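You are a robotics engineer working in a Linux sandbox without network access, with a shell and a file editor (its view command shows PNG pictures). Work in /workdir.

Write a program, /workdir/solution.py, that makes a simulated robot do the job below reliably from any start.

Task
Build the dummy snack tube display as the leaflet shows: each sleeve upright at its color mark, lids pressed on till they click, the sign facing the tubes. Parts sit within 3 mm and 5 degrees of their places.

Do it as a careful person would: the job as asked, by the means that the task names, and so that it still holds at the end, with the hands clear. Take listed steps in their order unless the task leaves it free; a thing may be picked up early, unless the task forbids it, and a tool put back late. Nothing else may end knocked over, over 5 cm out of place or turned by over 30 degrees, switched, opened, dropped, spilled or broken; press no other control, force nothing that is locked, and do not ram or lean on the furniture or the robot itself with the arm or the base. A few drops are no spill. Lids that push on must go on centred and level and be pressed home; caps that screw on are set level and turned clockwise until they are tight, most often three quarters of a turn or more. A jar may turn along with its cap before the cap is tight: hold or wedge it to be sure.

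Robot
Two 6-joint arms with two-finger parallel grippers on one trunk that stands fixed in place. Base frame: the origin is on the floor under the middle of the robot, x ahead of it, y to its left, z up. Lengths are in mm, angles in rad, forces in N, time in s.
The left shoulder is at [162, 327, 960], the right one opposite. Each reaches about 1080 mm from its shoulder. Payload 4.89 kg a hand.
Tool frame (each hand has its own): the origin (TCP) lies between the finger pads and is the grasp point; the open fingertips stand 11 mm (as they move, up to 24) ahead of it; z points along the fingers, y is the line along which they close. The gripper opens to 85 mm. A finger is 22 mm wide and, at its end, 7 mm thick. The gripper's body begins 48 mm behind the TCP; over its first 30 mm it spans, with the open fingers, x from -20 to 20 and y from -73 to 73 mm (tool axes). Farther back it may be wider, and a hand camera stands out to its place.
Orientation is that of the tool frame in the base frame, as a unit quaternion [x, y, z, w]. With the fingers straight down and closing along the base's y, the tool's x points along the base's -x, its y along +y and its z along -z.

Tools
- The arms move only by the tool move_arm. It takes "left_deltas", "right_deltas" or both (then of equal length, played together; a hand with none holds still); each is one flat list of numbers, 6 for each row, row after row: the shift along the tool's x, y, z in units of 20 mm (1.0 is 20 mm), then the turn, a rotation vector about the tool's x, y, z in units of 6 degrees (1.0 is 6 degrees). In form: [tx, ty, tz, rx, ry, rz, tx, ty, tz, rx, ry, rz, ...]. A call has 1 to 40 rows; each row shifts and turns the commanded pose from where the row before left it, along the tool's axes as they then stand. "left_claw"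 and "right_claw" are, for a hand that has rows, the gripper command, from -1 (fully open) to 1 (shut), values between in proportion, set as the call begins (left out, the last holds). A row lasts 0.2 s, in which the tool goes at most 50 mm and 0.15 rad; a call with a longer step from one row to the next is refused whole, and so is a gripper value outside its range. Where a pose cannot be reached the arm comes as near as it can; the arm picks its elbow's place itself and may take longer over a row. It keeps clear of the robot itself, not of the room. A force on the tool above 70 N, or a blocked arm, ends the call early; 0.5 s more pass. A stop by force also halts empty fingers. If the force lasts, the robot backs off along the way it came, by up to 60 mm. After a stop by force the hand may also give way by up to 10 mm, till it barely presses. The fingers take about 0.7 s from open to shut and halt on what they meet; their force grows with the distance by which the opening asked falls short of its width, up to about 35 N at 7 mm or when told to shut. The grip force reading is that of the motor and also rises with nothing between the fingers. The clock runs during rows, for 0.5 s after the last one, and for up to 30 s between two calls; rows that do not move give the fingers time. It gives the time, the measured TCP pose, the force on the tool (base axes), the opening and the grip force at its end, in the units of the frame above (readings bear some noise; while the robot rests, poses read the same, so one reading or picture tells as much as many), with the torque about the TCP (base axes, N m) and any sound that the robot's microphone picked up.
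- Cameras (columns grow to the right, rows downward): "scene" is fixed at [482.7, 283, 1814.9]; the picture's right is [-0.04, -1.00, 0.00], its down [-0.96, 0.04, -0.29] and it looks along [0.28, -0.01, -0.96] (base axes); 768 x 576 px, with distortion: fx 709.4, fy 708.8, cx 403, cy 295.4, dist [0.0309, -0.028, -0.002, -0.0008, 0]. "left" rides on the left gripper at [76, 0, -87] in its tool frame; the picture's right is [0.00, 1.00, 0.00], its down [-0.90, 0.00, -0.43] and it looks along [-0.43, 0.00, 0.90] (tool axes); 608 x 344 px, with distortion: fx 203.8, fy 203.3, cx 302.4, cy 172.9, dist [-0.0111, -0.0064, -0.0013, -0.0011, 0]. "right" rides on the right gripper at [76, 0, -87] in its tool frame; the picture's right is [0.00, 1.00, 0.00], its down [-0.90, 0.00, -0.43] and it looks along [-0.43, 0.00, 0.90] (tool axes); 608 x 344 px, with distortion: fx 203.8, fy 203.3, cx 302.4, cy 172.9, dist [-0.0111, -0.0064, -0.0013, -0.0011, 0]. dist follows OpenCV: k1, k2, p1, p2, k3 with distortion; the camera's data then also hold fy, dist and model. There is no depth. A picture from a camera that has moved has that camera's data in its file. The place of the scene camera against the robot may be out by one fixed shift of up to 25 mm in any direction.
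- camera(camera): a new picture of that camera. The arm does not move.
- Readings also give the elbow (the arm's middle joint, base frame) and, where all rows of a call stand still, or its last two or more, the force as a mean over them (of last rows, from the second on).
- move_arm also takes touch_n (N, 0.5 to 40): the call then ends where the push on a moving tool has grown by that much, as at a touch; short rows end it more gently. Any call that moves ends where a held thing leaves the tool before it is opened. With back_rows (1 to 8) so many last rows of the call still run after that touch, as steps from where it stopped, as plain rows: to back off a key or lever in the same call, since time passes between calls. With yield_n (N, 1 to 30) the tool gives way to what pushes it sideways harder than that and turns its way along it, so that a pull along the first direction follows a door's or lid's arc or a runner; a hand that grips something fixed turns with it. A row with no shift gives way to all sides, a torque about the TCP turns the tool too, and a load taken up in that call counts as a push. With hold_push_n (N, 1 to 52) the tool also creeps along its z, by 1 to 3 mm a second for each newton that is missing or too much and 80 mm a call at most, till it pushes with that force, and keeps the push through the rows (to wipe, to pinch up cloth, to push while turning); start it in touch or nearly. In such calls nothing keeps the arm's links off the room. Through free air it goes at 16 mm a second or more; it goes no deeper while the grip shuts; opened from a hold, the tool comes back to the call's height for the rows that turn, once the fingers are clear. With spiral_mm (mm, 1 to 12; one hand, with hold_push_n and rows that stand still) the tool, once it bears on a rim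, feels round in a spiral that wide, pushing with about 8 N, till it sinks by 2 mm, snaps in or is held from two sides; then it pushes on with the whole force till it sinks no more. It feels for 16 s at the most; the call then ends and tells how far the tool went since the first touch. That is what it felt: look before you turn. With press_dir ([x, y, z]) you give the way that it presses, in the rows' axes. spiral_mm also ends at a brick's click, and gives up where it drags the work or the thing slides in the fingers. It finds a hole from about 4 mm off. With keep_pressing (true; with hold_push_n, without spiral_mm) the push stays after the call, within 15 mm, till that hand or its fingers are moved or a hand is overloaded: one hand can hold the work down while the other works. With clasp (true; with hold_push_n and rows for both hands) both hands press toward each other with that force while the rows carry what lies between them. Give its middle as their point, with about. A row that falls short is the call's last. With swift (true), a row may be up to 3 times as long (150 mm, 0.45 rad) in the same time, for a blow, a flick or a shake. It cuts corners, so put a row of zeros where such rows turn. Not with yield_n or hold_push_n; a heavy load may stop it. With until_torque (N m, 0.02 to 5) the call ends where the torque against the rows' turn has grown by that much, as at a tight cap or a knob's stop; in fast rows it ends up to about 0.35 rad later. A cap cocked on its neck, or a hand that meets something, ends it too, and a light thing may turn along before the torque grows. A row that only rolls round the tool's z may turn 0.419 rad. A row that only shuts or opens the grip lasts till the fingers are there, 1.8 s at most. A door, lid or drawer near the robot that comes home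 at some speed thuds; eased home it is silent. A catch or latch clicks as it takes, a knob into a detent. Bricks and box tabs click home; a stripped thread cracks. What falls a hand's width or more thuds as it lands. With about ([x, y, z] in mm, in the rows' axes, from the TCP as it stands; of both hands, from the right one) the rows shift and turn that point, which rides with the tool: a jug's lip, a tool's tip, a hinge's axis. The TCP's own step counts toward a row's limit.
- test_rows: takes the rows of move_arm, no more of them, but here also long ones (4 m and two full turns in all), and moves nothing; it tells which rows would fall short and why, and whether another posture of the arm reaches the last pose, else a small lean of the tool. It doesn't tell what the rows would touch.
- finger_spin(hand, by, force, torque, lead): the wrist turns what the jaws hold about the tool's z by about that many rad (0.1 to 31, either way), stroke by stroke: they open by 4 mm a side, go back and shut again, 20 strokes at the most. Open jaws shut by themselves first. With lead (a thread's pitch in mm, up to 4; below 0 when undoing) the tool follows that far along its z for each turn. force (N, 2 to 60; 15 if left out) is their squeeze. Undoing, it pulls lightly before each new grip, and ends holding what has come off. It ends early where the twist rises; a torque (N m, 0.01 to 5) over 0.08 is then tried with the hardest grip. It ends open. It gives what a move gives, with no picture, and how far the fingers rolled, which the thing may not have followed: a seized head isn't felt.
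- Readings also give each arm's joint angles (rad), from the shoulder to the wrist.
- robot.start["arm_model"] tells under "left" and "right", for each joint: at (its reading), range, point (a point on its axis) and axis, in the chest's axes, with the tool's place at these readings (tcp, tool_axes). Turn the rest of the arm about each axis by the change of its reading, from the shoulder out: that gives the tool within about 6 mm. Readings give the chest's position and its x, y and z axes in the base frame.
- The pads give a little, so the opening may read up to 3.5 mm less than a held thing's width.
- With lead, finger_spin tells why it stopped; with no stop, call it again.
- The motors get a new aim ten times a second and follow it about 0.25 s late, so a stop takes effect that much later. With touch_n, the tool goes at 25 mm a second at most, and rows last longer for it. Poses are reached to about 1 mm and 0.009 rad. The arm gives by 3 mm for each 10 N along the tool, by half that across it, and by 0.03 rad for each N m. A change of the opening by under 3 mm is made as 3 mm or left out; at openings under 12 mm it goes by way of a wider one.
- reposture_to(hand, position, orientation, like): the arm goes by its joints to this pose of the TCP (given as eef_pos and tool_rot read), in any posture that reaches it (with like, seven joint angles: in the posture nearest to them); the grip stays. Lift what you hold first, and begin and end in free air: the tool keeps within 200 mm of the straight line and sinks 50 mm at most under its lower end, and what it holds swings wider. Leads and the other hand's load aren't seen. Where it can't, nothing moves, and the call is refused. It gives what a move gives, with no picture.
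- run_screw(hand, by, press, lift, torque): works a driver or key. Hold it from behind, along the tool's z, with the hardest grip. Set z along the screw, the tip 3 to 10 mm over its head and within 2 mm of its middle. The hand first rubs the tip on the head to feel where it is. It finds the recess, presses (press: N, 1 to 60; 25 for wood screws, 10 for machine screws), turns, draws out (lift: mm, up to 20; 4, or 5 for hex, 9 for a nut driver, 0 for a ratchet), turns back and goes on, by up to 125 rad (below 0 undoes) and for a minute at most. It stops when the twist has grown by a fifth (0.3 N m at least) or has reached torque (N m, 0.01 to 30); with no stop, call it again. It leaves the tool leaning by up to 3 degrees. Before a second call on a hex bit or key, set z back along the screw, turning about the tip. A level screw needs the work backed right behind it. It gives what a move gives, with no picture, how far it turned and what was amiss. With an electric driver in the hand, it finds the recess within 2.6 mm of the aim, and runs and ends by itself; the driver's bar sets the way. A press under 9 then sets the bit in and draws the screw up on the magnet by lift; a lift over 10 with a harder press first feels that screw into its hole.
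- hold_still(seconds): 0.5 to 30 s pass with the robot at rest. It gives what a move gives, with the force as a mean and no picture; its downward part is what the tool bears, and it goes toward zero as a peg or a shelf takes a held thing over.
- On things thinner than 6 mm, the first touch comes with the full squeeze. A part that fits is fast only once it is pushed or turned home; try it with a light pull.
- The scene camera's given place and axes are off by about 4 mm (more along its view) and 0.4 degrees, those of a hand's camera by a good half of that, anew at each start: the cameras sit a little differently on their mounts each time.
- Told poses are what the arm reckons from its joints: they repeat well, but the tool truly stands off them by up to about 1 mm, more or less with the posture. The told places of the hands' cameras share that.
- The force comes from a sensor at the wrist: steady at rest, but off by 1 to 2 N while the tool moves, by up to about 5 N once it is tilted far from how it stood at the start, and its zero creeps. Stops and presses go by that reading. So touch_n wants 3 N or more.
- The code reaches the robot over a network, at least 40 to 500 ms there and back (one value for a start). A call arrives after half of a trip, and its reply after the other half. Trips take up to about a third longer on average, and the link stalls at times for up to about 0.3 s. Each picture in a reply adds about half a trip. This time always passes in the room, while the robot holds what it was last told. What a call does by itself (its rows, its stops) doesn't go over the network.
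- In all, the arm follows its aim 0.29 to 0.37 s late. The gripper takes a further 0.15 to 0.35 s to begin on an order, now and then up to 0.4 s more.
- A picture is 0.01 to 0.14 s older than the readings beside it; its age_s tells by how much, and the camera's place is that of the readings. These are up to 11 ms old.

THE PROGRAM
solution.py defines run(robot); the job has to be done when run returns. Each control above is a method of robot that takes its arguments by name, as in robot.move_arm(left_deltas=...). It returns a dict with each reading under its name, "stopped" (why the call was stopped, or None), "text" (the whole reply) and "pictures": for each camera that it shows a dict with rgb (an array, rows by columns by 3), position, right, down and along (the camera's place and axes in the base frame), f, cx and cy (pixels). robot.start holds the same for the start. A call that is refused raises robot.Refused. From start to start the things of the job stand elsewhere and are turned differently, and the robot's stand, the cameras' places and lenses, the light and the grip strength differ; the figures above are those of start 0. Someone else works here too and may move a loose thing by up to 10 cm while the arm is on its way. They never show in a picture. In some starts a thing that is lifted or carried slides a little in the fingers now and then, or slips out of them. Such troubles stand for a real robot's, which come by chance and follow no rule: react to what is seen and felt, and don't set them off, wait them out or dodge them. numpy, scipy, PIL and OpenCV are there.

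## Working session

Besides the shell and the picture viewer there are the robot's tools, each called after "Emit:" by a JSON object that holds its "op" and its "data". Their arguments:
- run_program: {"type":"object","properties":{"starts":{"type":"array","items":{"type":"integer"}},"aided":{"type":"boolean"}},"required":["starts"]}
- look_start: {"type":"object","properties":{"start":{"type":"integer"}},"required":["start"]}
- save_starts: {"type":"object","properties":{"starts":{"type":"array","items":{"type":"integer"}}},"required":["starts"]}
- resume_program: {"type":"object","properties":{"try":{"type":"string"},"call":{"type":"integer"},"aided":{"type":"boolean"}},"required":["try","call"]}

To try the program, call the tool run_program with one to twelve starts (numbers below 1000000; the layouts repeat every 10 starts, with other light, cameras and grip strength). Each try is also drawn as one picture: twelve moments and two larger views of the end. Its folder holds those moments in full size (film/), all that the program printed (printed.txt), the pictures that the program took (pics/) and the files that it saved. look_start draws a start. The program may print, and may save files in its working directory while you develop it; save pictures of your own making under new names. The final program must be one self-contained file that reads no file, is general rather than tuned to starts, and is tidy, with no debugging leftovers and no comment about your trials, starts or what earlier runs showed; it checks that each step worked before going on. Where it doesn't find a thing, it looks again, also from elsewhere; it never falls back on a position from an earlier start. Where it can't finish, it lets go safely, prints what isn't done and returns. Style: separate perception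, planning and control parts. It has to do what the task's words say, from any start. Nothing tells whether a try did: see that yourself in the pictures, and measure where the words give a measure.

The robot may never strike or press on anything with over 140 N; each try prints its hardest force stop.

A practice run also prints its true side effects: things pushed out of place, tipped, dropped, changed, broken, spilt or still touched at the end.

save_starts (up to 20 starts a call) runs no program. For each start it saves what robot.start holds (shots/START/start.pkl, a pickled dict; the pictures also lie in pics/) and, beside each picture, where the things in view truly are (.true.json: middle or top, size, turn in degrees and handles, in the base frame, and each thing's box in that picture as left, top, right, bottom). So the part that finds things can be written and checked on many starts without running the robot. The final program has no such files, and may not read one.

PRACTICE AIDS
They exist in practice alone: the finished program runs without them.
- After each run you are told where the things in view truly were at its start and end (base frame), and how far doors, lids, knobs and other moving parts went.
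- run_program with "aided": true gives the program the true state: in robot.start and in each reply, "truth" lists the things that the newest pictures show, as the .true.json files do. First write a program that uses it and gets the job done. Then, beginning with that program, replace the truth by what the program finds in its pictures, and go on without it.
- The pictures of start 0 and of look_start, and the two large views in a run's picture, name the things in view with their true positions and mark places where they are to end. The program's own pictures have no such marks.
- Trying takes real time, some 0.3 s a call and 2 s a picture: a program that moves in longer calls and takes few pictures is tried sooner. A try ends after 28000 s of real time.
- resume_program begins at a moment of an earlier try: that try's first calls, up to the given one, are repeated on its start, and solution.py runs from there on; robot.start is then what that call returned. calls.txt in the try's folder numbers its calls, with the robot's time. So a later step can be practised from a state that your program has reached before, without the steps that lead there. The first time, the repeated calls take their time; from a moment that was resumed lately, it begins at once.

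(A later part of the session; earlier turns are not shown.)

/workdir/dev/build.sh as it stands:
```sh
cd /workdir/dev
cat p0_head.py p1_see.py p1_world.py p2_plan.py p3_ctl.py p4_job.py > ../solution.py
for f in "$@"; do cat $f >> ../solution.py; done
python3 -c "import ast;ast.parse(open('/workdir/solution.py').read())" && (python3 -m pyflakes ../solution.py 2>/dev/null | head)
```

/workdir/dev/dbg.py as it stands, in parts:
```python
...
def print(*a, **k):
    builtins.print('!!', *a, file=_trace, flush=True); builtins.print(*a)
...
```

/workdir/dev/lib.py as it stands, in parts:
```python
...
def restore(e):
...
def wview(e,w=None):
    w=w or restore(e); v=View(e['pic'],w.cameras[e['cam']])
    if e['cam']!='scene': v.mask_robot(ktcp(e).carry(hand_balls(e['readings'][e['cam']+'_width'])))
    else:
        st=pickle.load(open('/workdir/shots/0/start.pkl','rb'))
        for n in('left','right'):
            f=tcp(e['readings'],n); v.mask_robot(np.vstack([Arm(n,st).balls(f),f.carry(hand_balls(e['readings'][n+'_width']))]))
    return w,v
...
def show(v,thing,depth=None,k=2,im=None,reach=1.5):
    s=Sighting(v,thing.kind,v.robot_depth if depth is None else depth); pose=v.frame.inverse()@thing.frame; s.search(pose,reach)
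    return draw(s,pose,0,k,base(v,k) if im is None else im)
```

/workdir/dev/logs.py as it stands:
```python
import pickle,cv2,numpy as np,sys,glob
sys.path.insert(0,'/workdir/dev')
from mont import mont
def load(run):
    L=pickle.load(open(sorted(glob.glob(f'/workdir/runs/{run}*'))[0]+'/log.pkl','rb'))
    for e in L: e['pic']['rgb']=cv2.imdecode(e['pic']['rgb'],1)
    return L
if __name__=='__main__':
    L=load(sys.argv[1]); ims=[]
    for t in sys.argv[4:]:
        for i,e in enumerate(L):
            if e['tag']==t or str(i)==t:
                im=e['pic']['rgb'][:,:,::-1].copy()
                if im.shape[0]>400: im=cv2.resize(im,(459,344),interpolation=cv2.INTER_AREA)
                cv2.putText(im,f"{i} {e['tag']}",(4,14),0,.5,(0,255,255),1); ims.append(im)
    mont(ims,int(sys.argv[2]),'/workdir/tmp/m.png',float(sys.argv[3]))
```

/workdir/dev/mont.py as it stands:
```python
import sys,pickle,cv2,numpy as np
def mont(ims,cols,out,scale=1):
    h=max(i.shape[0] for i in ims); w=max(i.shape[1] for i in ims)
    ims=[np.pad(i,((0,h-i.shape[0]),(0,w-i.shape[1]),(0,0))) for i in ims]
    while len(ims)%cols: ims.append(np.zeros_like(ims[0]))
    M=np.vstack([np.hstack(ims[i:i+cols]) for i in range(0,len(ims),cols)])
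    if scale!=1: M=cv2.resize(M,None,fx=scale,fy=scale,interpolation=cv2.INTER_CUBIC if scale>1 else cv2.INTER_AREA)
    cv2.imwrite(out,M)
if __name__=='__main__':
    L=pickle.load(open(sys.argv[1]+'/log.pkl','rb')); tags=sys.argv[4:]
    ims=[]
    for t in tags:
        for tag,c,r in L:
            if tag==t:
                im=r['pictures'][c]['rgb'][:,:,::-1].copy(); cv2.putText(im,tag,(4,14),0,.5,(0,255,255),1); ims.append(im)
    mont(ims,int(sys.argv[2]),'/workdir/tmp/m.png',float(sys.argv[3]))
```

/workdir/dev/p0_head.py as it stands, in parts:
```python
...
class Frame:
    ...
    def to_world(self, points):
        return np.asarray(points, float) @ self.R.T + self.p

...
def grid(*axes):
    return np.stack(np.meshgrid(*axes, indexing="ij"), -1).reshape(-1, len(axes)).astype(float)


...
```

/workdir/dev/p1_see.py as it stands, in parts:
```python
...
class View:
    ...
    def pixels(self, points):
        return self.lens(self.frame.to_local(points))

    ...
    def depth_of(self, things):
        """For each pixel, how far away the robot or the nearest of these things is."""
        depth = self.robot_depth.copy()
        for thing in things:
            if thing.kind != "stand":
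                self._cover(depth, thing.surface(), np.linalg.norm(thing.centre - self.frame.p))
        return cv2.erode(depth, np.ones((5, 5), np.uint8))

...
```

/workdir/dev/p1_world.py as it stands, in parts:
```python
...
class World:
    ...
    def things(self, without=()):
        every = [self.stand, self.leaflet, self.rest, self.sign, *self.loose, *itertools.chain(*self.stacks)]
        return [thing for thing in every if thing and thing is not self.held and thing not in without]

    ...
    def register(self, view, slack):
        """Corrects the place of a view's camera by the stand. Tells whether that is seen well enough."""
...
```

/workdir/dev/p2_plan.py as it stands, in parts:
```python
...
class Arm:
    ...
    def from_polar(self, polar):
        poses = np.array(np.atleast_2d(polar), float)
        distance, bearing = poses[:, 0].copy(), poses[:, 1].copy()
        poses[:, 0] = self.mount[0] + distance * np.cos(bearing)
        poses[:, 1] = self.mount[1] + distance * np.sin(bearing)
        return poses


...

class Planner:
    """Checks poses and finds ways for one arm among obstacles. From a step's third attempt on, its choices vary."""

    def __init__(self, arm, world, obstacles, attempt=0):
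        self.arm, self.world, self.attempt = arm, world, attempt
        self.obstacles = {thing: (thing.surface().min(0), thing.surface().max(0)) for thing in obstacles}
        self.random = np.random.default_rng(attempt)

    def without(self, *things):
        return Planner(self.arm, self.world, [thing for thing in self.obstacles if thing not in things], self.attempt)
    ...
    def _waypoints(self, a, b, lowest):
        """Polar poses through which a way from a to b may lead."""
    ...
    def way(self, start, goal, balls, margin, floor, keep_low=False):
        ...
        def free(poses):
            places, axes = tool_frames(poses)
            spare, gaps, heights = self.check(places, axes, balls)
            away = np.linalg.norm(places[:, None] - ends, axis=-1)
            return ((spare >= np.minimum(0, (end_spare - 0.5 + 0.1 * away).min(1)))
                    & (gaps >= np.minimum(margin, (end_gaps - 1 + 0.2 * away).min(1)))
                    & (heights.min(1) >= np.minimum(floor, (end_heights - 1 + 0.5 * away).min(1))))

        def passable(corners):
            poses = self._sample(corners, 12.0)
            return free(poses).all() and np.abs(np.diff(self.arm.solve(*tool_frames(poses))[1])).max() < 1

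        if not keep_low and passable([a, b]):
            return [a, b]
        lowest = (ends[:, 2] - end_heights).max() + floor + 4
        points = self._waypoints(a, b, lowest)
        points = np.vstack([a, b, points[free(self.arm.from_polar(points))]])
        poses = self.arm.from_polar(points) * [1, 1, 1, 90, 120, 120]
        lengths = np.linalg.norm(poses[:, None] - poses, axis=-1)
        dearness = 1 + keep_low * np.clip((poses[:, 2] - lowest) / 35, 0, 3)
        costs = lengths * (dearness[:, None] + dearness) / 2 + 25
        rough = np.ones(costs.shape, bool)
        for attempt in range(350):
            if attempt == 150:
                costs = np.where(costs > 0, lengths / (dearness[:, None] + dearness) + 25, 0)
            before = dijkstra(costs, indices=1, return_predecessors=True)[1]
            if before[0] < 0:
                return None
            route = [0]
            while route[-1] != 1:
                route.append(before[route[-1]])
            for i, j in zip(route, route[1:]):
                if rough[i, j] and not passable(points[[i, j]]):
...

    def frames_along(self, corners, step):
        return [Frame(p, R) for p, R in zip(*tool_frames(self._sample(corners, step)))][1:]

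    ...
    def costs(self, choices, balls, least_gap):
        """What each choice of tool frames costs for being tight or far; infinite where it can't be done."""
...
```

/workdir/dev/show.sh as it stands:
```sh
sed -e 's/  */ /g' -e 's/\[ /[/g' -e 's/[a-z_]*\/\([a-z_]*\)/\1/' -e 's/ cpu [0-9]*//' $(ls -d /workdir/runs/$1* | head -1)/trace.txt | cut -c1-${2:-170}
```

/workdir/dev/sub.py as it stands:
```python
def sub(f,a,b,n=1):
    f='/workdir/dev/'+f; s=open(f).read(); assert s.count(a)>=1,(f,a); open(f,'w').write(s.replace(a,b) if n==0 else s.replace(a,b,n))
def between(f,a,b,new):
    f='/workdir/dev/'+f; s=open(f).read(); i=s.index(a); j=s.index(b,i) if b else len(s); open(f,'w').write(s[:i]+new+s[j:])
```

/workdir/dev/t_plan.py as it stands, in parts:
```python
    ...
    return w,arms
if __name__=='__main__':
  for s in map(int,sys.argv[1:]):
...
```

View /workdir/shots/7/pics/000_scene.png

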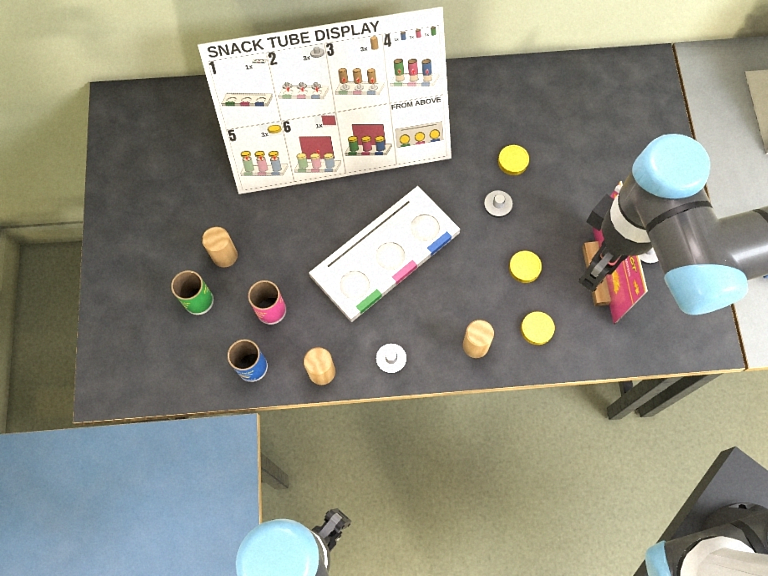

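```bash
cd /workdir/dev && python3 - <<'EOF'
from sub import *
between('p2_plan.py','        if not keep_low and passable([a, b]):','    def frames_along','''        if not keep_low and passable([a, b]):
            return [a, b]
        lowest = (ends[:, 2] - end_heights).max() + floor + 4
        points = self._waypoints(a, b, lowest)
        points = np.vstack([a, b, points[free(self.arm.from_polar(points))]])
        poses = self.arm.from_polar(points) * [1, 1, 1, 90, 120, 120]
        dearness = 1 + keep_low * np.clip((poses[:, 2] - lowest) / 35, 0, 3)
        lengths = cdist(poses, poses) * (dearness[:, None] + dearness) / 2
        arches = ([a, np.r_[a[:2], z, a[3:]], np.r_[b[:2], z, b[3:]], b] for z in max(a[2], b[2]) + np.arange(50, 260, 40))
        return (cheapest_route(points, lengths + 25, passable) or cheapest_route(points, lengths ** 2 + 900, passable)
                or next(filter(passable, arches), None))

''')
sub('p2_plan.py','''class Planner:
''','''def cheapest_route(points, costs, passable):
    """The points on a route from the first to the second. Only the legs of the likeliest routes are checked."""
    checked = np.zeros(costs.shape, bool)
    for _ in range(150):
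        before = dijkstra(costs, indices=1, return_predecessors=True)[1]
        if before[0] < 0:
            break
        route = [0]
        while route[-1] != 1:
            route.append(before[route[-1]])
        for i, j in zip(route, route[1:]):
            if not checked[i, j] and not passable(points[[i, j]]):
                costs[i, j] = costs[j, i] = 0
                break
            checked[i, j] = checked[j, i] = True
        else:
            return list(points[route])
    return None


class Planner:
''')
EOF
cat > /tmp/prof.py <<'EOF'
import sys
src=open('/workdir/dev/t_plan.py').read().replace("if __name__=='__main__':","""_w0=Planner.way
def _w(p,start,goal,*a,**k):
    t=time.time(); o=_w0(p,start,goal,*a,**k)
    if time.time()-t>.6: print('way',o and len(o),round(time.time()-t,1),start.p,goal.p,o and [round(c[2]) for c in o])
    return o
Planner.way=_w
if 1:""")
exec(src)
EOF
python3 /tmp/prof.py 7 3 9 2| cut -c1-200
```

```text
way 16 0.6 [ 475.   -781.    796.26] [ 847.24 -364.9   810.26] [796, 797, 797, 797, 797, 797, 797, 797, 797, 797, 797, 821, 821, 821, 821, 810]
way 9 0.8 [ 789.   -208.    833.51] [ 835.14 -451.05  871.51] [834, 834, 834, 834, 834, 858, 858, 902, 872]
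way 8 0.8 [ 608.   -425.    833.51] [ 823.03 -537.2   871.51] [834, 834, 834, 834, 834, 858, 895, 872]
way 4 1.2 [ 938.   -234.    836.41] [ 835.14 -451.05  937.41] [836, 987, 987, 937]
way 13 1.0 [1050.31 -162.55  835.43] [ 846.71 -367.95  936.43] [835, 836, 836, 836, 836, 836, 836, 836, 860, 931, 970, 965, 936]
way 10 1.1 [ 890.   -134.    836.41] [ 823.03 -537.2   937.41] [836, 837, 837, 837, 837, 837, 861, 909, 966, 937]
way 10 1.1 [ 632.   -603.    781.34] [ 835.14 -451.05  885.84] [781, 782, 782, 782, 782, 806, 887, 927, 916, 886]
way 11 0.9 [ 542.   -522.    781.34] [ 823.03 -537.2   885.84] [781, 782, 782, 782, 782, 782, 806, 806, 879, 916, 886]
way 14 1.0 [ 786.   -767.    781.34] [ 847.24 -364.9   885.84] [781, 782, 782, 789, 782, 782, 782, 782, 781, 782, 813, 887, 916, 886]
way 11 0.8 [ 561.19 -737.74  942.  ] [ 905.61 -381.07  947.96] [942, 958, 934, 934, 934, 934, 958, 958, 958, 958, 948]
7 right:  | w -0/23 -0/23 -0/23  | c -0/0 -0/0 -35/45  | s -0/3 -35/37 -0/0  | l -0/10 -0/7 -0/7  | sign  (np.float64(-0.0), np.float64(-70.0), 1) 11s worst 1.2
way 8 0.8 [755.   173.   796.26] [837.52 533.23 810.26] [796, 797, 821, 821, 821, 821, 821, 810]
way 9 0.9 [710.   441.   836.41] [837.52 533.23 937.41] [836, 837, 837, 861, 870, 940, 970, 967, 937]
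way 11 0.8 [855.   688.   836.41] [836.   446.24 937.41] [836, 837, 861, 861, 861, 861, 844, 861, 891, 966, 937]
way 10 1.2 [689.   585.   836.41] [834.48 359.26 937.41] [836, 837, 837, 837, 837, 861, 940, 982, 967, 937]
way 14 0.9 [823.    87.   781.34] [836.   446.24 885.84] [781, 782, 782, 782, 782, 782, 782, 782, 781, 782, 806, 887, 916, 886]
way 13 1.0 [988.95  75.29 783.94] [834.48 361.61 888.44] [784, 784, 784, 784, 784, 784, 784, 784, 792, 808, 880, 918, 888]
way 16 1.1 [700.    14.   781.34] [837.52 533.23 885.84] [781, 782, 782, 782, 782, 782, 782, 782, 782, 782, 781, 782, 813, 887, 916, 886]
way 14 0.7 [ 735.42 -162.86  941.46] [894.61 363.08 947.15] [941, 957, 957, 933, 933, 933, 933, 933, 938, 933, 937, 957, 957, 947]
3 left:  | w -0/23 -0/23 -0/23  | c -12/6 -12/7 -12/13  | s -0/1 -0/0 -0/0  | l -0/7 20/35 -0/7  | sign  (np.float64(-20.0), np.float64(73.0), 10) 10s worst 1.3
way 10 0.6 [942.86 -74.38 797.39] [763.45 291.42 811.39] [797, 822, 822, 798, 798, 798, 822, 822, 822, 811]
way 7 0.8 [893.   515.   833.51] [849.33 309.69 871.51] [834, 834, 834, 858, 858, 895, 872]
way 7 0.8 [658.   463.   833.51] [766.58 282.8  871.51] [834, 834, 834, 858, 858, 902, 872]
way 12 0.8 [651.   690.   833.51] [932.07 336.57 871.51] [834, 834, 834, 834, 834, 834, 834, 834, 858, 858, 902, 872]
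way 11 0.8 [915.   658.   836.41] [849.33 309.69 937.41] [836, 837, 837, 837, 837, 861, 861, 909, 940, 966, 937]
way 10 1.2 [764.   606.   836.41] [766.58 282.8  937.41] [836, 837, 837, 837, 837, 861, 908, 979, 967, 937]
way 9 0.9 [661.   543.   836.41] [932.07 336.57 937.41] [836, 837, 837, 837, 837, 861, 908, 950, 937]
way 9 1.0 [778.     1.   781.34] [849.33 309.69 885.84] [781, 782, 782, 782, 782, 806, 878, 916, 886]
way 4 0.9 [921.82  -1.32 783.21] [765.31 283.27 887.71] [783, 938, 938, 888]
way 13 1.0 [649.    -1.   781.34] [932.07 336.57 885.84] [781, 782, 782, 782, 782, 782, 791, 782, 806, 878, 897, 916, 886]
way 12 0.9 [ 699.29 -117.36  942.  ] [906.   391.24 947.96] [942, 958, 958, 934, 934, 934, 934, 934, 934, 934, 958, 948]
9 left:  | w -0/23 -12/27 -42/58  | c -0/0 -0/3 -0/0  | s -0/0 -0/0 -0/0  | l -0/7 -12/21 -0/7  | sign  (np.float64(-0.0), np.float64(70.0), 1) 11s worst 1.2
way 8 0.6 [670.   169.   796.26] [806.   393.   810.26] [796, 797, 797, 797, 821, 821, 821, 810]
way 8 0.7 [970.96 438.87 833.37] [805.54 394.27 871.37] [833, 834, 834, 834, 858, 858, 889, 871]
way 14 0.9 [711.   684.   833.51] [806.   219.   871.51] [834, 834, 834, 834, 834, 834, 834, 834, 834, 834, 858, 858, 902, 872]
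way 7 0.9 [788.   551.   836.41] [806.   393.   937.41] [836, 837, 861, 903, 979, 967, 937]
way 13 1.0 [966.62 554.94 836.29] [805.8  304.89 937.29] [836, 837, 837, 837, 837, 837, 837, 861, 907, 923, 979, 967, 937]
way 11 1.2 [678.   566.   836.41] [806.   219.   937.41] [836, 837, 837, 837, 837, 861, 861, 904, 966, 952, 937]
way 8 0.9 [771.    86.   781.34] [806.   306.   885.84] [781, 782, 782, 782, 806, 855, 906, 886]
way 8 1.0 [667.    -6.   781.34] [806.   219.   885.84] [781, 782, 782, 782, 806, 878, 917, 886]
way 12 1.1 [931.49 -33.2  783.94] [805.59 395.32 888.44] [784, 784, 784, 784, 784, 784, 784, 808, 927, 929, 918, 888]
way 10 1.4 [ 711.38 -164.    942.  ] [866.05 226.9  947.96] [942, 958, 958, 934, 934, 934, 934, 934, 958, 948]
2 left:  | w -12/27 -12/27 -0/23  | c -0/0 -12/10 -0/0  | s -0/1 -12/7 -0/0  | l -0/7 -0/7 -20/25  | sign  (np.float64(-0.0), np.float64(70.0), 6) 12s worst 1.3
```

```bash
cd /workdir/dev && python3 - <<'EOF'
from sub import *
between('p2_plan.py','        poses = self.arm.from_polar(points) * [1, 1, 1, 90','    def frames_along','''
        def lengths(some):
            poses = self.arm.from_polar(some) * [1, 1, 1, 90, 120, 120]
            dearness = 1 + keep_low * np.clip((poses[:, 2] - lowest) / 35, 0, 3)
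            return cdist(poses, poses) * (dearness[:, None] + dearness) / 2

        short_legs = cheapest_route(points, lengths(points) ** 2 + 3000, passable)
        if short_legs:
            points = np.array([a, b] + short_legs[1:-1])
            return cheapest_route(points, lengths(points) + 25, passable) or short_legs
        arches = ([a, np.r_[a[:2], z, a[3:]], np.r_[b[:2], z, b[3:]], b] for z in max(a[2], b[2]) + np.arange(50, 260, 40))
        return next(filter(passable, arches), None)

''')
sub('p2_plan.py','for _ in range(150):','for _ in range(300):')
EOF
sed -i 's/>.6: print/>.35: print/' /tmp/prof.py; python3 /tmp/prof.py 7 3 9 | cut -c1-200; sh build.sh dbg.py
```

```text
way 3 1.0 [ 938.   -234.    836.41] [ 835.14 -451.05  937.41] [836, 1006, 937]
way 4 0.5 [1050.31 -162.55  835.43] [ 846.71 -367.95  936.43] [835, 836, 970, 936]
way 6 0.5 [ 890.   -134.    836.41] [ 823.03 -537.2   937.41] [836, 837, 837, 909, 966, 937]
way 5 0.6 [ 632.   -603.    781.34] [ 835.14 -451.05  885.84] [781, 781, 887, 916, 886]
way 5 0.4 [ 542.   -522.    781.34] [ 823.03 -537.2   885.84] [781, 782, 879, 916, 886]
way 7 0.4 [ 786.   -767.    781.34] [ 847.24 -364.9   885.84] [781, 789, 782, 813, 887, 916, 886]
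7 right:  | w -0/23 -0/23 -0/23  | c -0/0 -0/0 -35/45  | s -0/3 -35/37 -0/0  | l -0/10 -0/7 -0/7  | sign  (np.float64(-0.0), np.float64(-70.0), 1) 6s worst 1.0
way 5 0.4 [710.   441.   836.41] [837.52 533.23 937.41] [836, 861, 940, 970, 937]
way 5 0.7 [689.   585.   836.41] [834.48 359.26 937.41] [836, 837, 940, 967, 937]
way 7 0.4 [823.    87.   781.34] [836.   446.24 885.84] [781, 782, 782, 806, 887, 916, 886]
way 3 0.4 [988.95  75.29 783.94] [834.48 361.61 888.44] [784, 918, 888]
3 left:  | w -0/23 -0/23 -0/23  | c -12/6 -12/7 -12/13  | s -0/1 -0/0 -0/0  | l -0/7 20/35 -0/7  | sign  (np.float64(-20.0), np.float64(73.0), 10) 4s worst 0.7
way 4 0.6 [764.   606.   836.41] [766.58 282.8  937.41] [836, 837, 979, 937]
way 3 0.4 [778.     1.   781.34] [849.33 309.69 885.84] [781, 916, 886]
way 3 0.6 [921.82  -1.32 783.21] [765.31 283.27 887.71] [783, 918, 888]
9 left:  | w -0/23 -12/27 -42/58  | c -0/0 -0/3 -0/0  | s -0/0 -0/0 -0/0  | l -0/7 -12/21 -0/7  | sign  (np.float64(-0.0), np.float64(70.0), 1) 5s worst 0.7
```

Emit:
{"op": "run_program", "data": {"starts": [24,25], "aided": true}}

```text
start 24: the program ran to its end; ended at 814 s after 419 calls; force stops 0; side effects: none; picture: runs/018_start24/film.png
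truly, at the start (base frame, mm): display stand middle [848.0, 307.0, 751.0], turned -68.0 degrees; ballast weight middle [649.0, 112.0, 754.0], turned -71.0 degrees; wooden core middle [666.0, 577.0, 781.0], turned 133.0 degrees; green sleeve middle [863.0, 606.0, 783.0], turned 169.0 degrees; ballast weight middle [671.0, 280.0, 754.0], turned 72.0 degrees; wooden core middle [687.0, 427.0, 781.0], turned -167.0 degrees; pink sleeve middle [969.0, 566.0, 783.0], turned 15.0 degrees; ballast weight middle [992.0, 1.0, 754.0], turned -50.0 degrees; wooden core middle [884.0, 501.0, 781.0], turned 166.0 degrees; blue sleeve middle [694.0, 665.0, 783.0], turned -46.0 degrees; display sign middle [916.0, -116.0, 835.0], turned -150.0 degrees; tube lid middle [768.0, 102.0, 747.0], turned -73.0 degrees; tube lid middle [707.0, -15.0, 747.0], turned 174.0 degrees; tube lid middle [892.0, 9.0, 747.0], turned 164.0 degrees
truly, at the end (base frame, mm): display stand middle [848.0, 307.0, 751.0], turned -68.0 degrees; ballast weight middle [867.0, 220.0, 772.0], turned -71.0 degrees; green sleeve middle [803.0, 381.0, 810.0], turned 168.0 degrees; ballast weight middle [835.0, 302.0, 772.0], turned 72.0 degrees; pink sleeve middle [835.0, 302.0, 810.0], turned 5.0 degrees; ballast weight middle [802.0, 382.0, 772.0], turned -50.0 degrees; blue sleeve middle [868.0, 221.0, 810.0], turned -46.0 degrees; display sign middle [892.0, 320.0, 845.0], turned -68.0 degrees; tube lid middle [836.0, 301.0, 849.0], turned -73.0 degrees; tube lid middle [803.0, 381.0, 848.0], turned 174.0 degrees; tube lid middle [868.0, 221.0, 848.0], turned 163.0 degrees
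adding a core: the core is not where it was
setting up the sign: the sign doesn't go down the slot
setting up the sign: the sign doesn't go down the slot
setting up the sign: the sign doesn't go down the slot
setting up the sign: the sign doesn't go down the slot
setting up the sign: the sign doesn't go down the slot
setting up the sign: the sign doesn't go down the slot
setting up the sign: the sign doesn't go down the slot
Not done: the sign.
t=814 cpu=79 pics=162

start 25: the program ran to its end; ended at 796 s after 353 calls; force stops 0; side effects: none; picture: runs/018_start25/film.png
truly, at the start (base frame, mm): display stand middle [824.0, 327.0, 751.0], turned 148.0 degrees; ballast weight middle [671.0, 128.0, 754.0], turned -96.0 degrees; wooden core middle [762.0, 520.0, 781.0], turned 113.0 degrees; green sleeve middle [760.0, 611.0, 783.0], turned 25.0 degrees; ballast weight middle [800.0, 138.0, 754.0], turned -56.0 degrees; wooden core middle [990.0, 556.0, 781.0], turned -38.0 degrees; pink sleeve middle [869.0, 545.0, 783.0], turned -87.0 degrees; ballast weight middle [968.0, 114.0, 754.0], turned -166.0 degrees; wooden core middle [829.0, 688.0, 781.0], turned 178.0 degrees; blue sleeve middle [687.0, 717.0, 783.0], turned -11.0 degrees; display sign middle [825.0, -119.0, 835.0], turned -164.0 degrees; tube lid middle [700.0, -27.0, 747.0], turned -20.0 degrees; tube lid middle [864.0, 47.0, 747.0], turned 97.0 degrees; tube lid middle [973.0, -12.0, 747.0], turned 40.0 degrees
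truly, at the end (base frame, mm): display stand middle [824.0, 327.0, 751.0], turned 148.0 degrees; green sleeve middle [906.0, 294.0, 810.0], turned 25.0 degrees; pink sleeve middle [832.0, 339.0, 810.0], turned -87.0 degrees; blue sleeve middle [758.0, 385.0, 810.0], turned -9.0 degrees; display sign middle [799.0, 287.0, 836.0], turned 148.0 degrees; tube lid middle [758.0, 385.0, 848.0], turned -20.0 degrees; tube lid middle [832.0, 339.0, 848.0], turned 97.0 degrees; tube lid middle [906.0, 294.0, 848.0], turned 40.0 degrees
adding a weight: the weight is no longer there
adding a weight: the weight has turned in the fingers
The display is built.
t=796 cpu=87 pics=136
```

```bash
cd /workdir/dev && sh show.sh 018_start24 200 | sed -n '/setting up the sign/,$p' | grep -v 'true sign' | head -90
```

```text
--- step 19 call 242: setting up the sign
 sign_errors [500.8 -143.3]
 . 483.8 park l n19 open=85 p[372.9 633.7 1100.8] e[-0.7 -0.9 0.7] r[-1 5 4] F[0.2 0.3 0.4] T[-4 1 1] w84.8 
 . 490.4 look_at r n29 p[857.1 -63.8 1015. ] e[0.8 0.4 1.4] r[3 3 1] F[0.9 0. 0.9] T[4 12 -5] w85.1 
 # 95 right look_at
 . 492.2 look_at r n4 p[865.6 -55.7 1013.4] e[0.4 -0.4 -0.2] r[7 0 1] F[1. -0.5 0.3] T[9 12 -5] w85.1 
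 # 96 right look_at
 measure_sign True [915.5 -115.3 834.7] yaw -150.1 tilt 1.8 err[-0.5 0.7 -0.3] tilt 2
 . 499.2 grip_sign r n17 open=40 p[857.2 -153.4 972.2] e[-0.4 0.2 0.2] r[0 1 -4] F[0.3 0. 0. ] T[-1 6 0] w39.7 
 # 97 right grip_sign
 measure_sign True [915.3 -114.9 835.3] yaw -150.1 tilt 1.6 err[-0.7 1.1 0.3] tilt 2
 . 502.7 grip_sign r n4 touch=6 p[856.1 -151.3 917.3] e[0. 0.2 -0.3] r[2 0 1] F[0.3 -0.5 -0.3] T[6 4 0] w39.7 
 # 98 right grip_sign
 . 504.0 grip_sign r n2 p[856.3 -151.5 917.6] e[0.2 -0. -0.1] r[3 1 -1] F[0.6 -0.6 -0.6] T[8 10 0] w39.7 
 . 506.2 grip_sign r n3 open=0 p[856.2 -151.7 917.7] e[0.1 -0.2 0. ] r[4 -3 -1] F[-0.2 -0.6 -0.4] T[23 2 2] w2.9 
 # 99 right grip_sign
 . 508.0 carry r n4 p[856.6 -151.1 941.7] e[0. 0.2 -0. ] r[1 -1 0] F[0.3 -0.8 -1.6] T[8 9 -4] w2.9 
 . 514.8 carry r n30 p[768.5 7.3 935.3] e[0.3 0.8 -0.4] r[1 -1 -4] F[0.3 -1. -1.4] T[14 -1 -1] w2.9 
 . 521.4 look_at l n30 p[560.5 -24.4 985.8] e[-6.2 16.3 0.3] r[-4 10 29] F[-0.6 -0.3 1.3] T[-4 2 1] w84.8 ['left hand out of reach, approached as far as the arm can: row 28 (row 28: the arm would meet
 # 100 left look_at
 measure_held True SLID [-0.1 -0.8 3.9] 0.2 err[1. 0.3 -4.1] tilt 0
 . 523.0 look_at l n3 p[561.1 -25.8 981.6] e[-6.1 16.2 0.1] r[-8 9 27] F[-0.5 -0.3 1.3] T[-5 4 2] w84.8 
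 # 101 left look_at
 measure_sign False [700. 6.3 848.9] yaw -0.3 tilt 0.3 err[1. 0.3 -4.1] tilt 0
 . 535.7 look_at l n27 p[663. 108.8 1076. ] e[0.3 0.2 -0.4] r[3 6 2] F[-1. 0.1 0.2] T[0 -14 7] w84.8 
 # 102 left look_at
 measure_sign True [698.9 5.6 850.7] yaw -0.2 tilt 0.2 err[0.9 0.6 -1.3] tilt 0
 . 544.1 grip_sign l n27 open=40 p[579.8 5.2 965.2] e[-0.2 -0.4 0.2] r[-1 0 -1] F[-0.2 -0.3 1.2] T[1 9 5] w39.7 
 # 103 left grip_sign
 measure_sign True [698.8 5.4 851.5] yaw -0.2 tilt 0.3 err[0.8 0.4 -1.5] tilt 0
 . 547.6 grip_sign l n4 touch=6 p[622. 5.8 930.3] e[0.2 0.5 0.1] r[-2 2 -2] F[-0.7 0.4 0.8] T[-6 -2 -2] w39.7 
 # 104 left grip_sign
 . 549.0 grip_sign l n2 p[621.8 4.6 930.3] e[-0. -0.7 0.1] r[-2 2 -2] F[-0.2 0.2 1.1] T[-3 7 0] w39.7 
 . 551.0 grip_sign l n3 open=0 p[621.7 4.6 930.2] e[-0.1 -0.7 -0. ] r[-2 2 -2] F[-0.2 0.9 1.2] T[-6 -10 -1] w2.9 
 # 105 left grip_sign
 . 553.0 release r n3 open=15 p[768.6 7.2 935.4] e[0.4 0.7 -0.3] r[1 -1 -4] F[0.7 -0.6 -0.8] T[7 9 -1] w14.7 
 . 555.0 release r n6 p[768.8 7. 995.8] e[0.6 0.5 0.1] r[1 -1 -4] F[0.4 -0.4 -0.4] T[5 5 -2] w14.7 
 . 561.8 park r n30 open=85 p[373.6 -633.9 1099.7] e[0. 0.6 -0.4] r[1 -1 -2] F[0.5 -0.3 -0.9] T[5 8 -2] w84.8 
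 . 565.2 carry l n3 p[621.8 5.1 950.3] e[0.2 0.4 0.1] r[-2 4 -1] F[-0.4 -0.1 -0.6] T[1 -4 2] w2.9 
 . 574.0 carry l n40 p[718.8 293.9 1039.8] e[-140. -109.2 96.9] r[29 -7 -1408] F[0.4 2.3 -2.6] T[-27 20 23] w2.9 
 . 579.0 carry l n21 p[858. 403.7 942.2] e[-0.8 0.6 -0.7] r[-1 -1 -2] F[-0.3 1.2 -1.5] T[-11 -6 3] w2.9 
 . 587.6 look_at r n39 p[818.9 199.1 1008.3] e[0.2 0.4 -1.3] r[-1 -6 1] F[-0.3 1. 0. ] T[-18 -1 -6] w84.8 
 # 106 right look_at
 register True [0.1 -1.3 -1.6]
 measure_held True same err[0.2 -1.3 -0.9] tilt 5
 # 107 left line_up_sign
 measure_stand True [848.5 306.5 738.8] -67.95 err[0.5 -0.5 -0.7] tilt 0
 . 589.6 line_up_sign l n4 p[858.6 404.5 934.8] e[0. 0.3 0. ] r[-1 -1 -2] F[-0.5 2.1 -1.6] T[-18 -7 1] w2.9 
 # 108 left line_up_sign
 measure_stand True [848.3 306.4 738.8] -67.86 err[0.3 -0.6 -0.7] tilt 0
 . 592.6 insert_sign l n10 touch=3 p[858.6 404.4 925.2] e[0.4 0.2 0.2] r[-1 0 -2] F[-0.4 1.3 -1.1] T[-7 -5 4] w2.9 
 # 109 left insert_sign
 . 594.4 insert_sign l n4 touch=3 p[856.2 409.5 924.4] e[0.2 -0.8 -0.4] r[-4 -1 -2] F[0.2 0.6 -2.2] T[-27 -11 0] w2.9 
 . 597.2 insert_sign l n10 touch=3 p[861.6 394.4 923. ] e[-0.6 -0.8 -0.4] r[4 -4 2] F[-0.3 0.9 -1.9] T[-31 -14 4] w2.9 
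 . 599.6 insert_sign l n7 touch=4 p[862.2 394.7 913. ] e[0. -0.5 2.6] r[-3 -4 -1] F[-0.8 1.6 -0.4] T[-26 -11 6] w2.9 TOUCH 
 # 110 left insert_sign
 . 601.2 look_at r n3 p[818.2 199. 1009.6] e[-0.6 0.2 0. ] r[-2 -5 1] F[-0.1 0.6 -0.8] T[-7 -1 -3] w84.8 
 # 111 right look_at
 register True [0.4 -1.5 -1.7]
 measure_held True same err[0.4 -0.7 -1.3] tilt 0
 sign_errors [0.9 0.3]
 . 603.5 add_sign l n3 open=6 p[862.5 394.9 913.2] e[0. 0.2 -0.1] r[-1 4 1] F[0. 1.2 -0.9] T[-17 -5 1] w6.1 
 . 605.3 add_sign l n3 open=24 p[862.5 394.9 913.2] e[0. 0.2 -0.1] r[-1 4 1] F[-0.2 1.3 -0.8] T[-17 -6 2] w24.0 
 . 607.3 add_sign l n6 p[848.1 430.1 946.3] e[-0.2 0.1 0.6] r[-1 4 1] F[-0.1 1.1 -0.6] T[-13 -4 -1] w24.0 
 . 615.9 park r n39 open=85 p[374.7 -634.4 1101.3] e[1.1 0.1 1.2] r[-2 -7 1] F[0.8 0. -0.3] T[1 12 -2] w84.8 
 . 620.4 look_at l n18 p[845.5 268. 1014.3] e[0.6 0.2 -0.2] r[-1 3 3] F[0.1 -0.9 1.2] T[5 4 3] w24.0 
 # 112 left look_at
 . 623.2 look_at l n9 p[818.5 323.1 1014.8] e[-0.5 -0.2 0.3] r[3 0 6] F[-0.3 -0.9 1.2] T[13 0 7] w24.0 
 # 113 left look_at
 measure_sign True [894.5 325.3 830.5] yaw -68.2 tilt 2.1 err[0.5 -0.7 -5.5] tilt 3
 sign_errors [4.5 3.8]
--- step 20 call 296: setting up the sign
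 sign_errors [4.5 3.8]
 . 626.2 look_at l n9 p[848.1 270. 1010.3] e[0.1 0.3 -0. ] r[7 1 0] F[-0.3 -0.4 1.1] T[-1 -2 1] w24.0 
 # 114 left look_at
 . 629.4 look_at l n11 p[823. 337.8 1010.4] e[-0.2 -0.1 0. ] r[-2 3 0] F[-0.5 -1. 0.4] T[14 -8 7] w24.0 
 # 115 left look_at
 measure_sign True [894.4 325.4 829.9] yaw -68.2 tilt 2.3 err[0.4 -0.6 -6.1] tilt 3
 . 634.7 grip_sign l n20 open=40 p[873.1 392.5 966.4] e[-0.2 -0.2 -0.2] r[-1 -2 -1] F[-0.3 -0.8 1. ] T[11 -6 2] w40.0 
 # 116 left grip_sign
 measure_sign True [894.5 325.4 829.5] yaw -68.2 tilt 2.5 err[0.5 -0.6 -6.5] tilt 3
 . 638.3 grip_sign l n4 touch=6 p[871.9 392.1 911.3] e[0.2 0.2 0.1] r[1 4 -2] F[-0.2 -0.2 0.2] T[3 -4 1] w40.0 
 # 117 left grip_sign
 . 639.8 grip_sign l n2 p[871.9 391.6 911.3] e[0.2 -0.3 0. ] r[3 2 -2] F[-0.2 0.2 0.5] T[-3 -5 1] w40.0 
 . 642.0 grip_sign l n3 open=0 p[871.8 391.6 911.3] e[0.1 -0.3 0. ] r[4 4 1] F[-0.9 -0.1 0.4] T[-7 1 8] w3.2 
 # 118 left grip_sign
 . 644.1 carry l n5 p[871.9 391.5 942.9] e[-0.2 0. 0.4] r[3 2 -3] F[-0.5 -0.5 -0.5] T[12 -6 0] w2.9 
 . 645.5 carry l n3 p[860.9 397.2 946.9] e[-0.3 0.2 0.2] r[1 0 -2] F[-0.2 -0.8 -0.5] T[16 -4 1] w2.9 
 . 654.1 look_at r n39 p[818.9 199.2 1009.3] e[0.1 0.5 -0.3] r[-1 -3 2] F[-0.6 0.9 -0.2] T[-14 -4 -5] w84.8 
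 # 119 right look_at
```

```bash
cd /workdir/dev && sh show.sh 018_start24 600 | grep 'would meet' | head -3; cat > /tmp/t.py <<'EOF'
exec(open('/workdir/dev/lib.py').read())
L=load('018_start24'); ims=[]
for i,j in ((112,114),(113,114),(100,102),(102,103)):
    w=restore(L[j]); w,v=wview(L[i],w)
    ims.append(show(v,w.sign,v.depth_of(w.things([w.sign])))[:,200:1100])
mont(ims,2,'/workdir/tmp/m.png',1)
EOF
python3 /tmp/t.py
```

```text
 . 521.4 look_at l n30 p[560.5 -24.4 985.8] e[-6.2 16.3 0.3] r[-4 10 29] F[-0.6 -0.3 1.3] T[-4 2 1] w84.8 ['left hand out of reach, approached as far as the arm can: row 28 (row 28: the arm would meet the other arm; short by 19.0 mm and 0.035 rad)']
```

View /workdir/tmp/m.png

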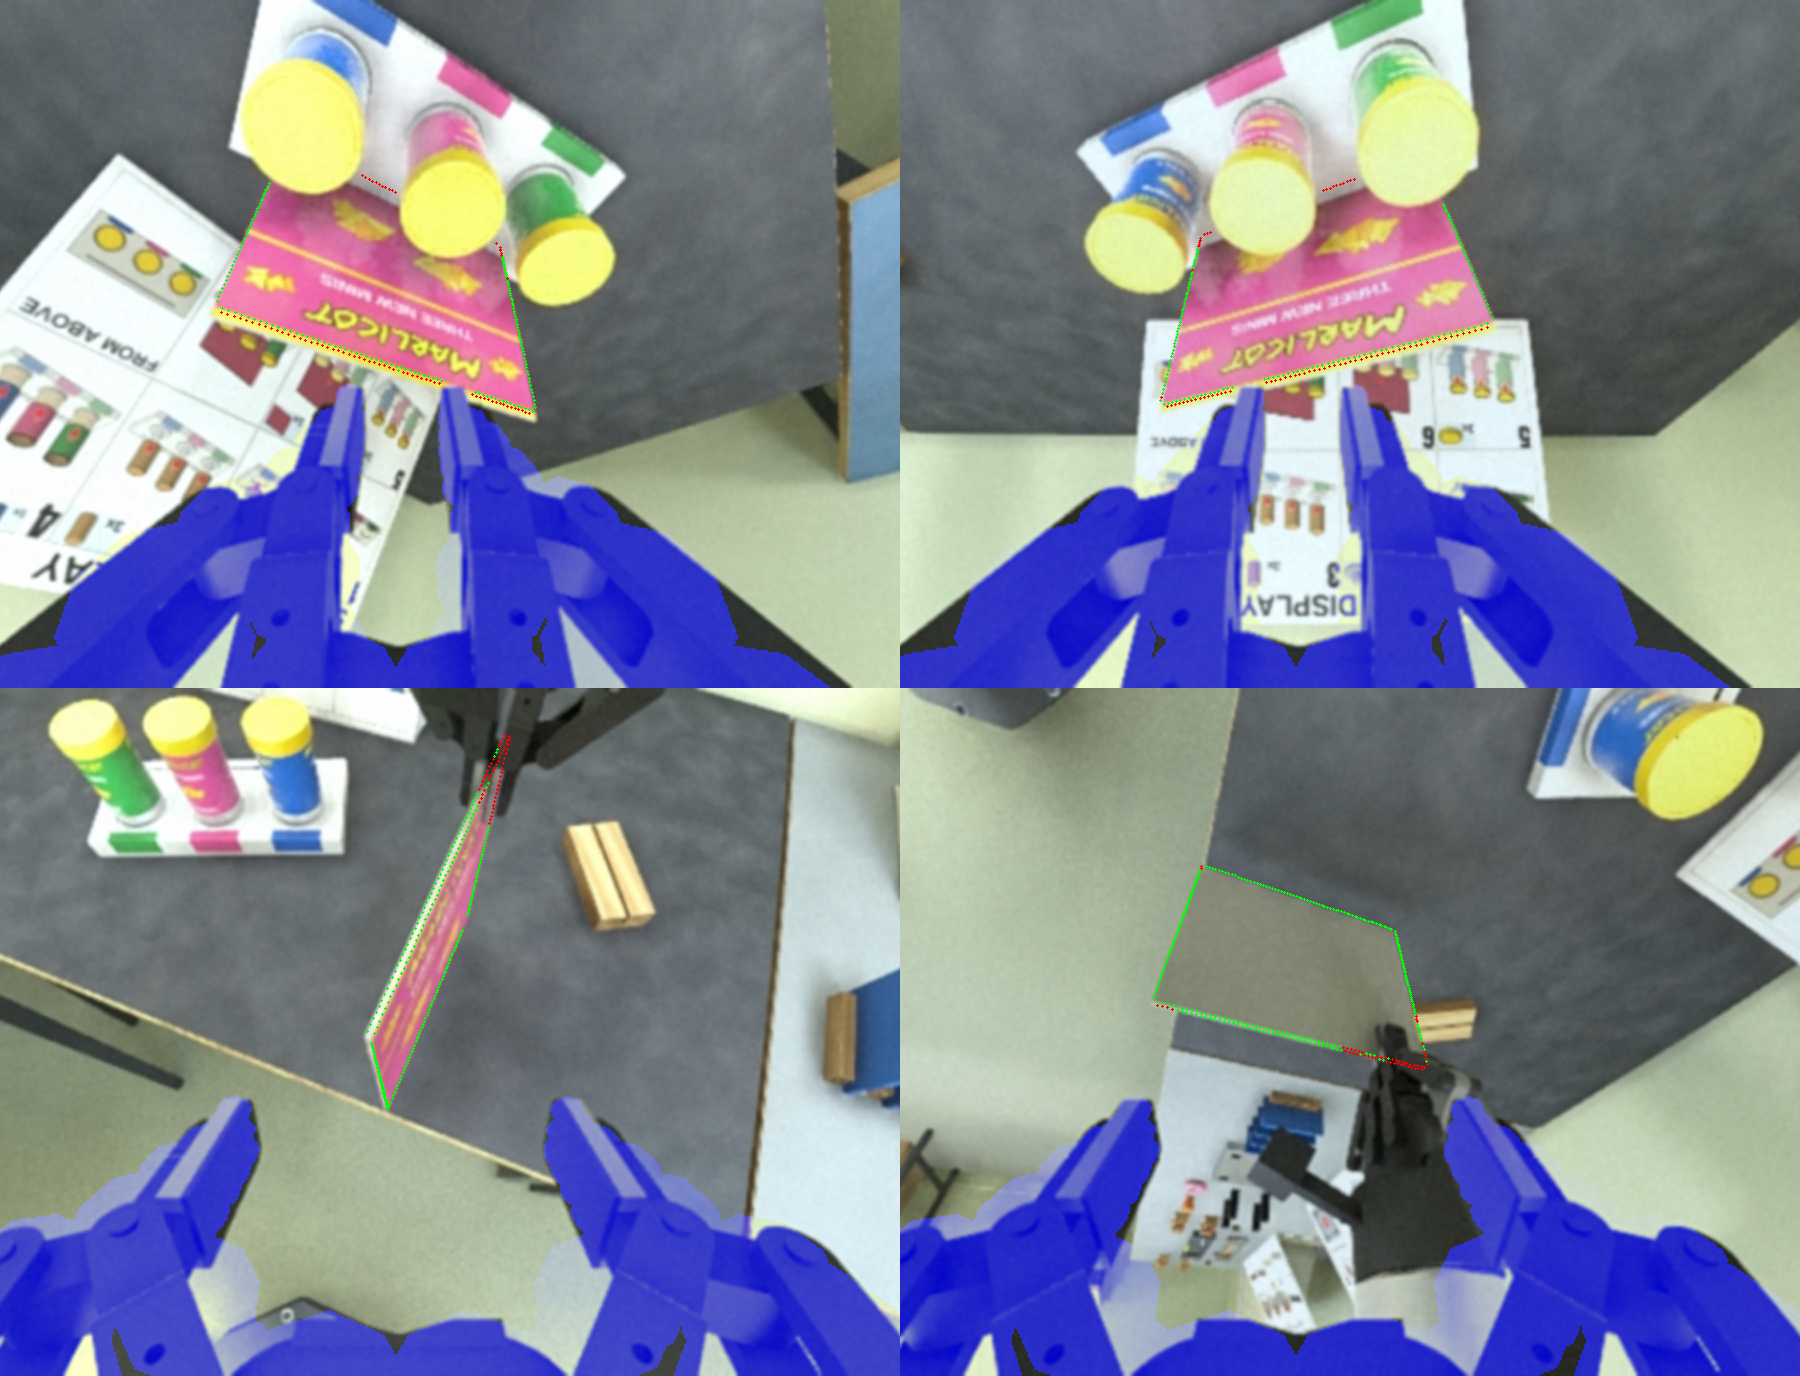

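```bash
cd /workdir/dev && cat > /tmp/t.py <<'EOF'
exec(open('/workdir/dev/lib.py').read())
ims=[]
for run,idx in (('018_start24',(95,106,111)),('018_start25',None)):
  L=load(run)
  if idx is None: idx=[i for i,e in enumerate(L) if 'sign' in e['tag'] and 'look_at' in e['tag']][:3]; print(idx)
  for i in idx:
    w=restore(L[i+1]); w,v=wview(L[i],w)
    if 'in_hand' in L[i]['tag']: w.register(v,3.)
    f=w.sign.frame
    P=grid(np.arange(200,-20,-.4),np.arange(-115,115,.4)); px=v.pixels(f.to_world(np.c_[P[:,1],np.full(len(P),-1.5),P[:,0]])).astype(np.float32).reshape(550,575,2)
    im=cv2.remap(v.rgb,px,None,cv2.INTER_CUBIC)[:,:,::-1].clip(0,255).astype(np.uint8).copy()
    for z in (0,180): im[int((200-z)/.4),::4]=(0,255,0)
    for x in (-100,100): im[::4,int((x+115)/.4)]=(0,255,0)
    ims.append(im)
mont(ims,3,'/workdir/tmp/m.png',1)
EOF
python3 /tmp/t.py
```

```text
[108, 109, 113]
```

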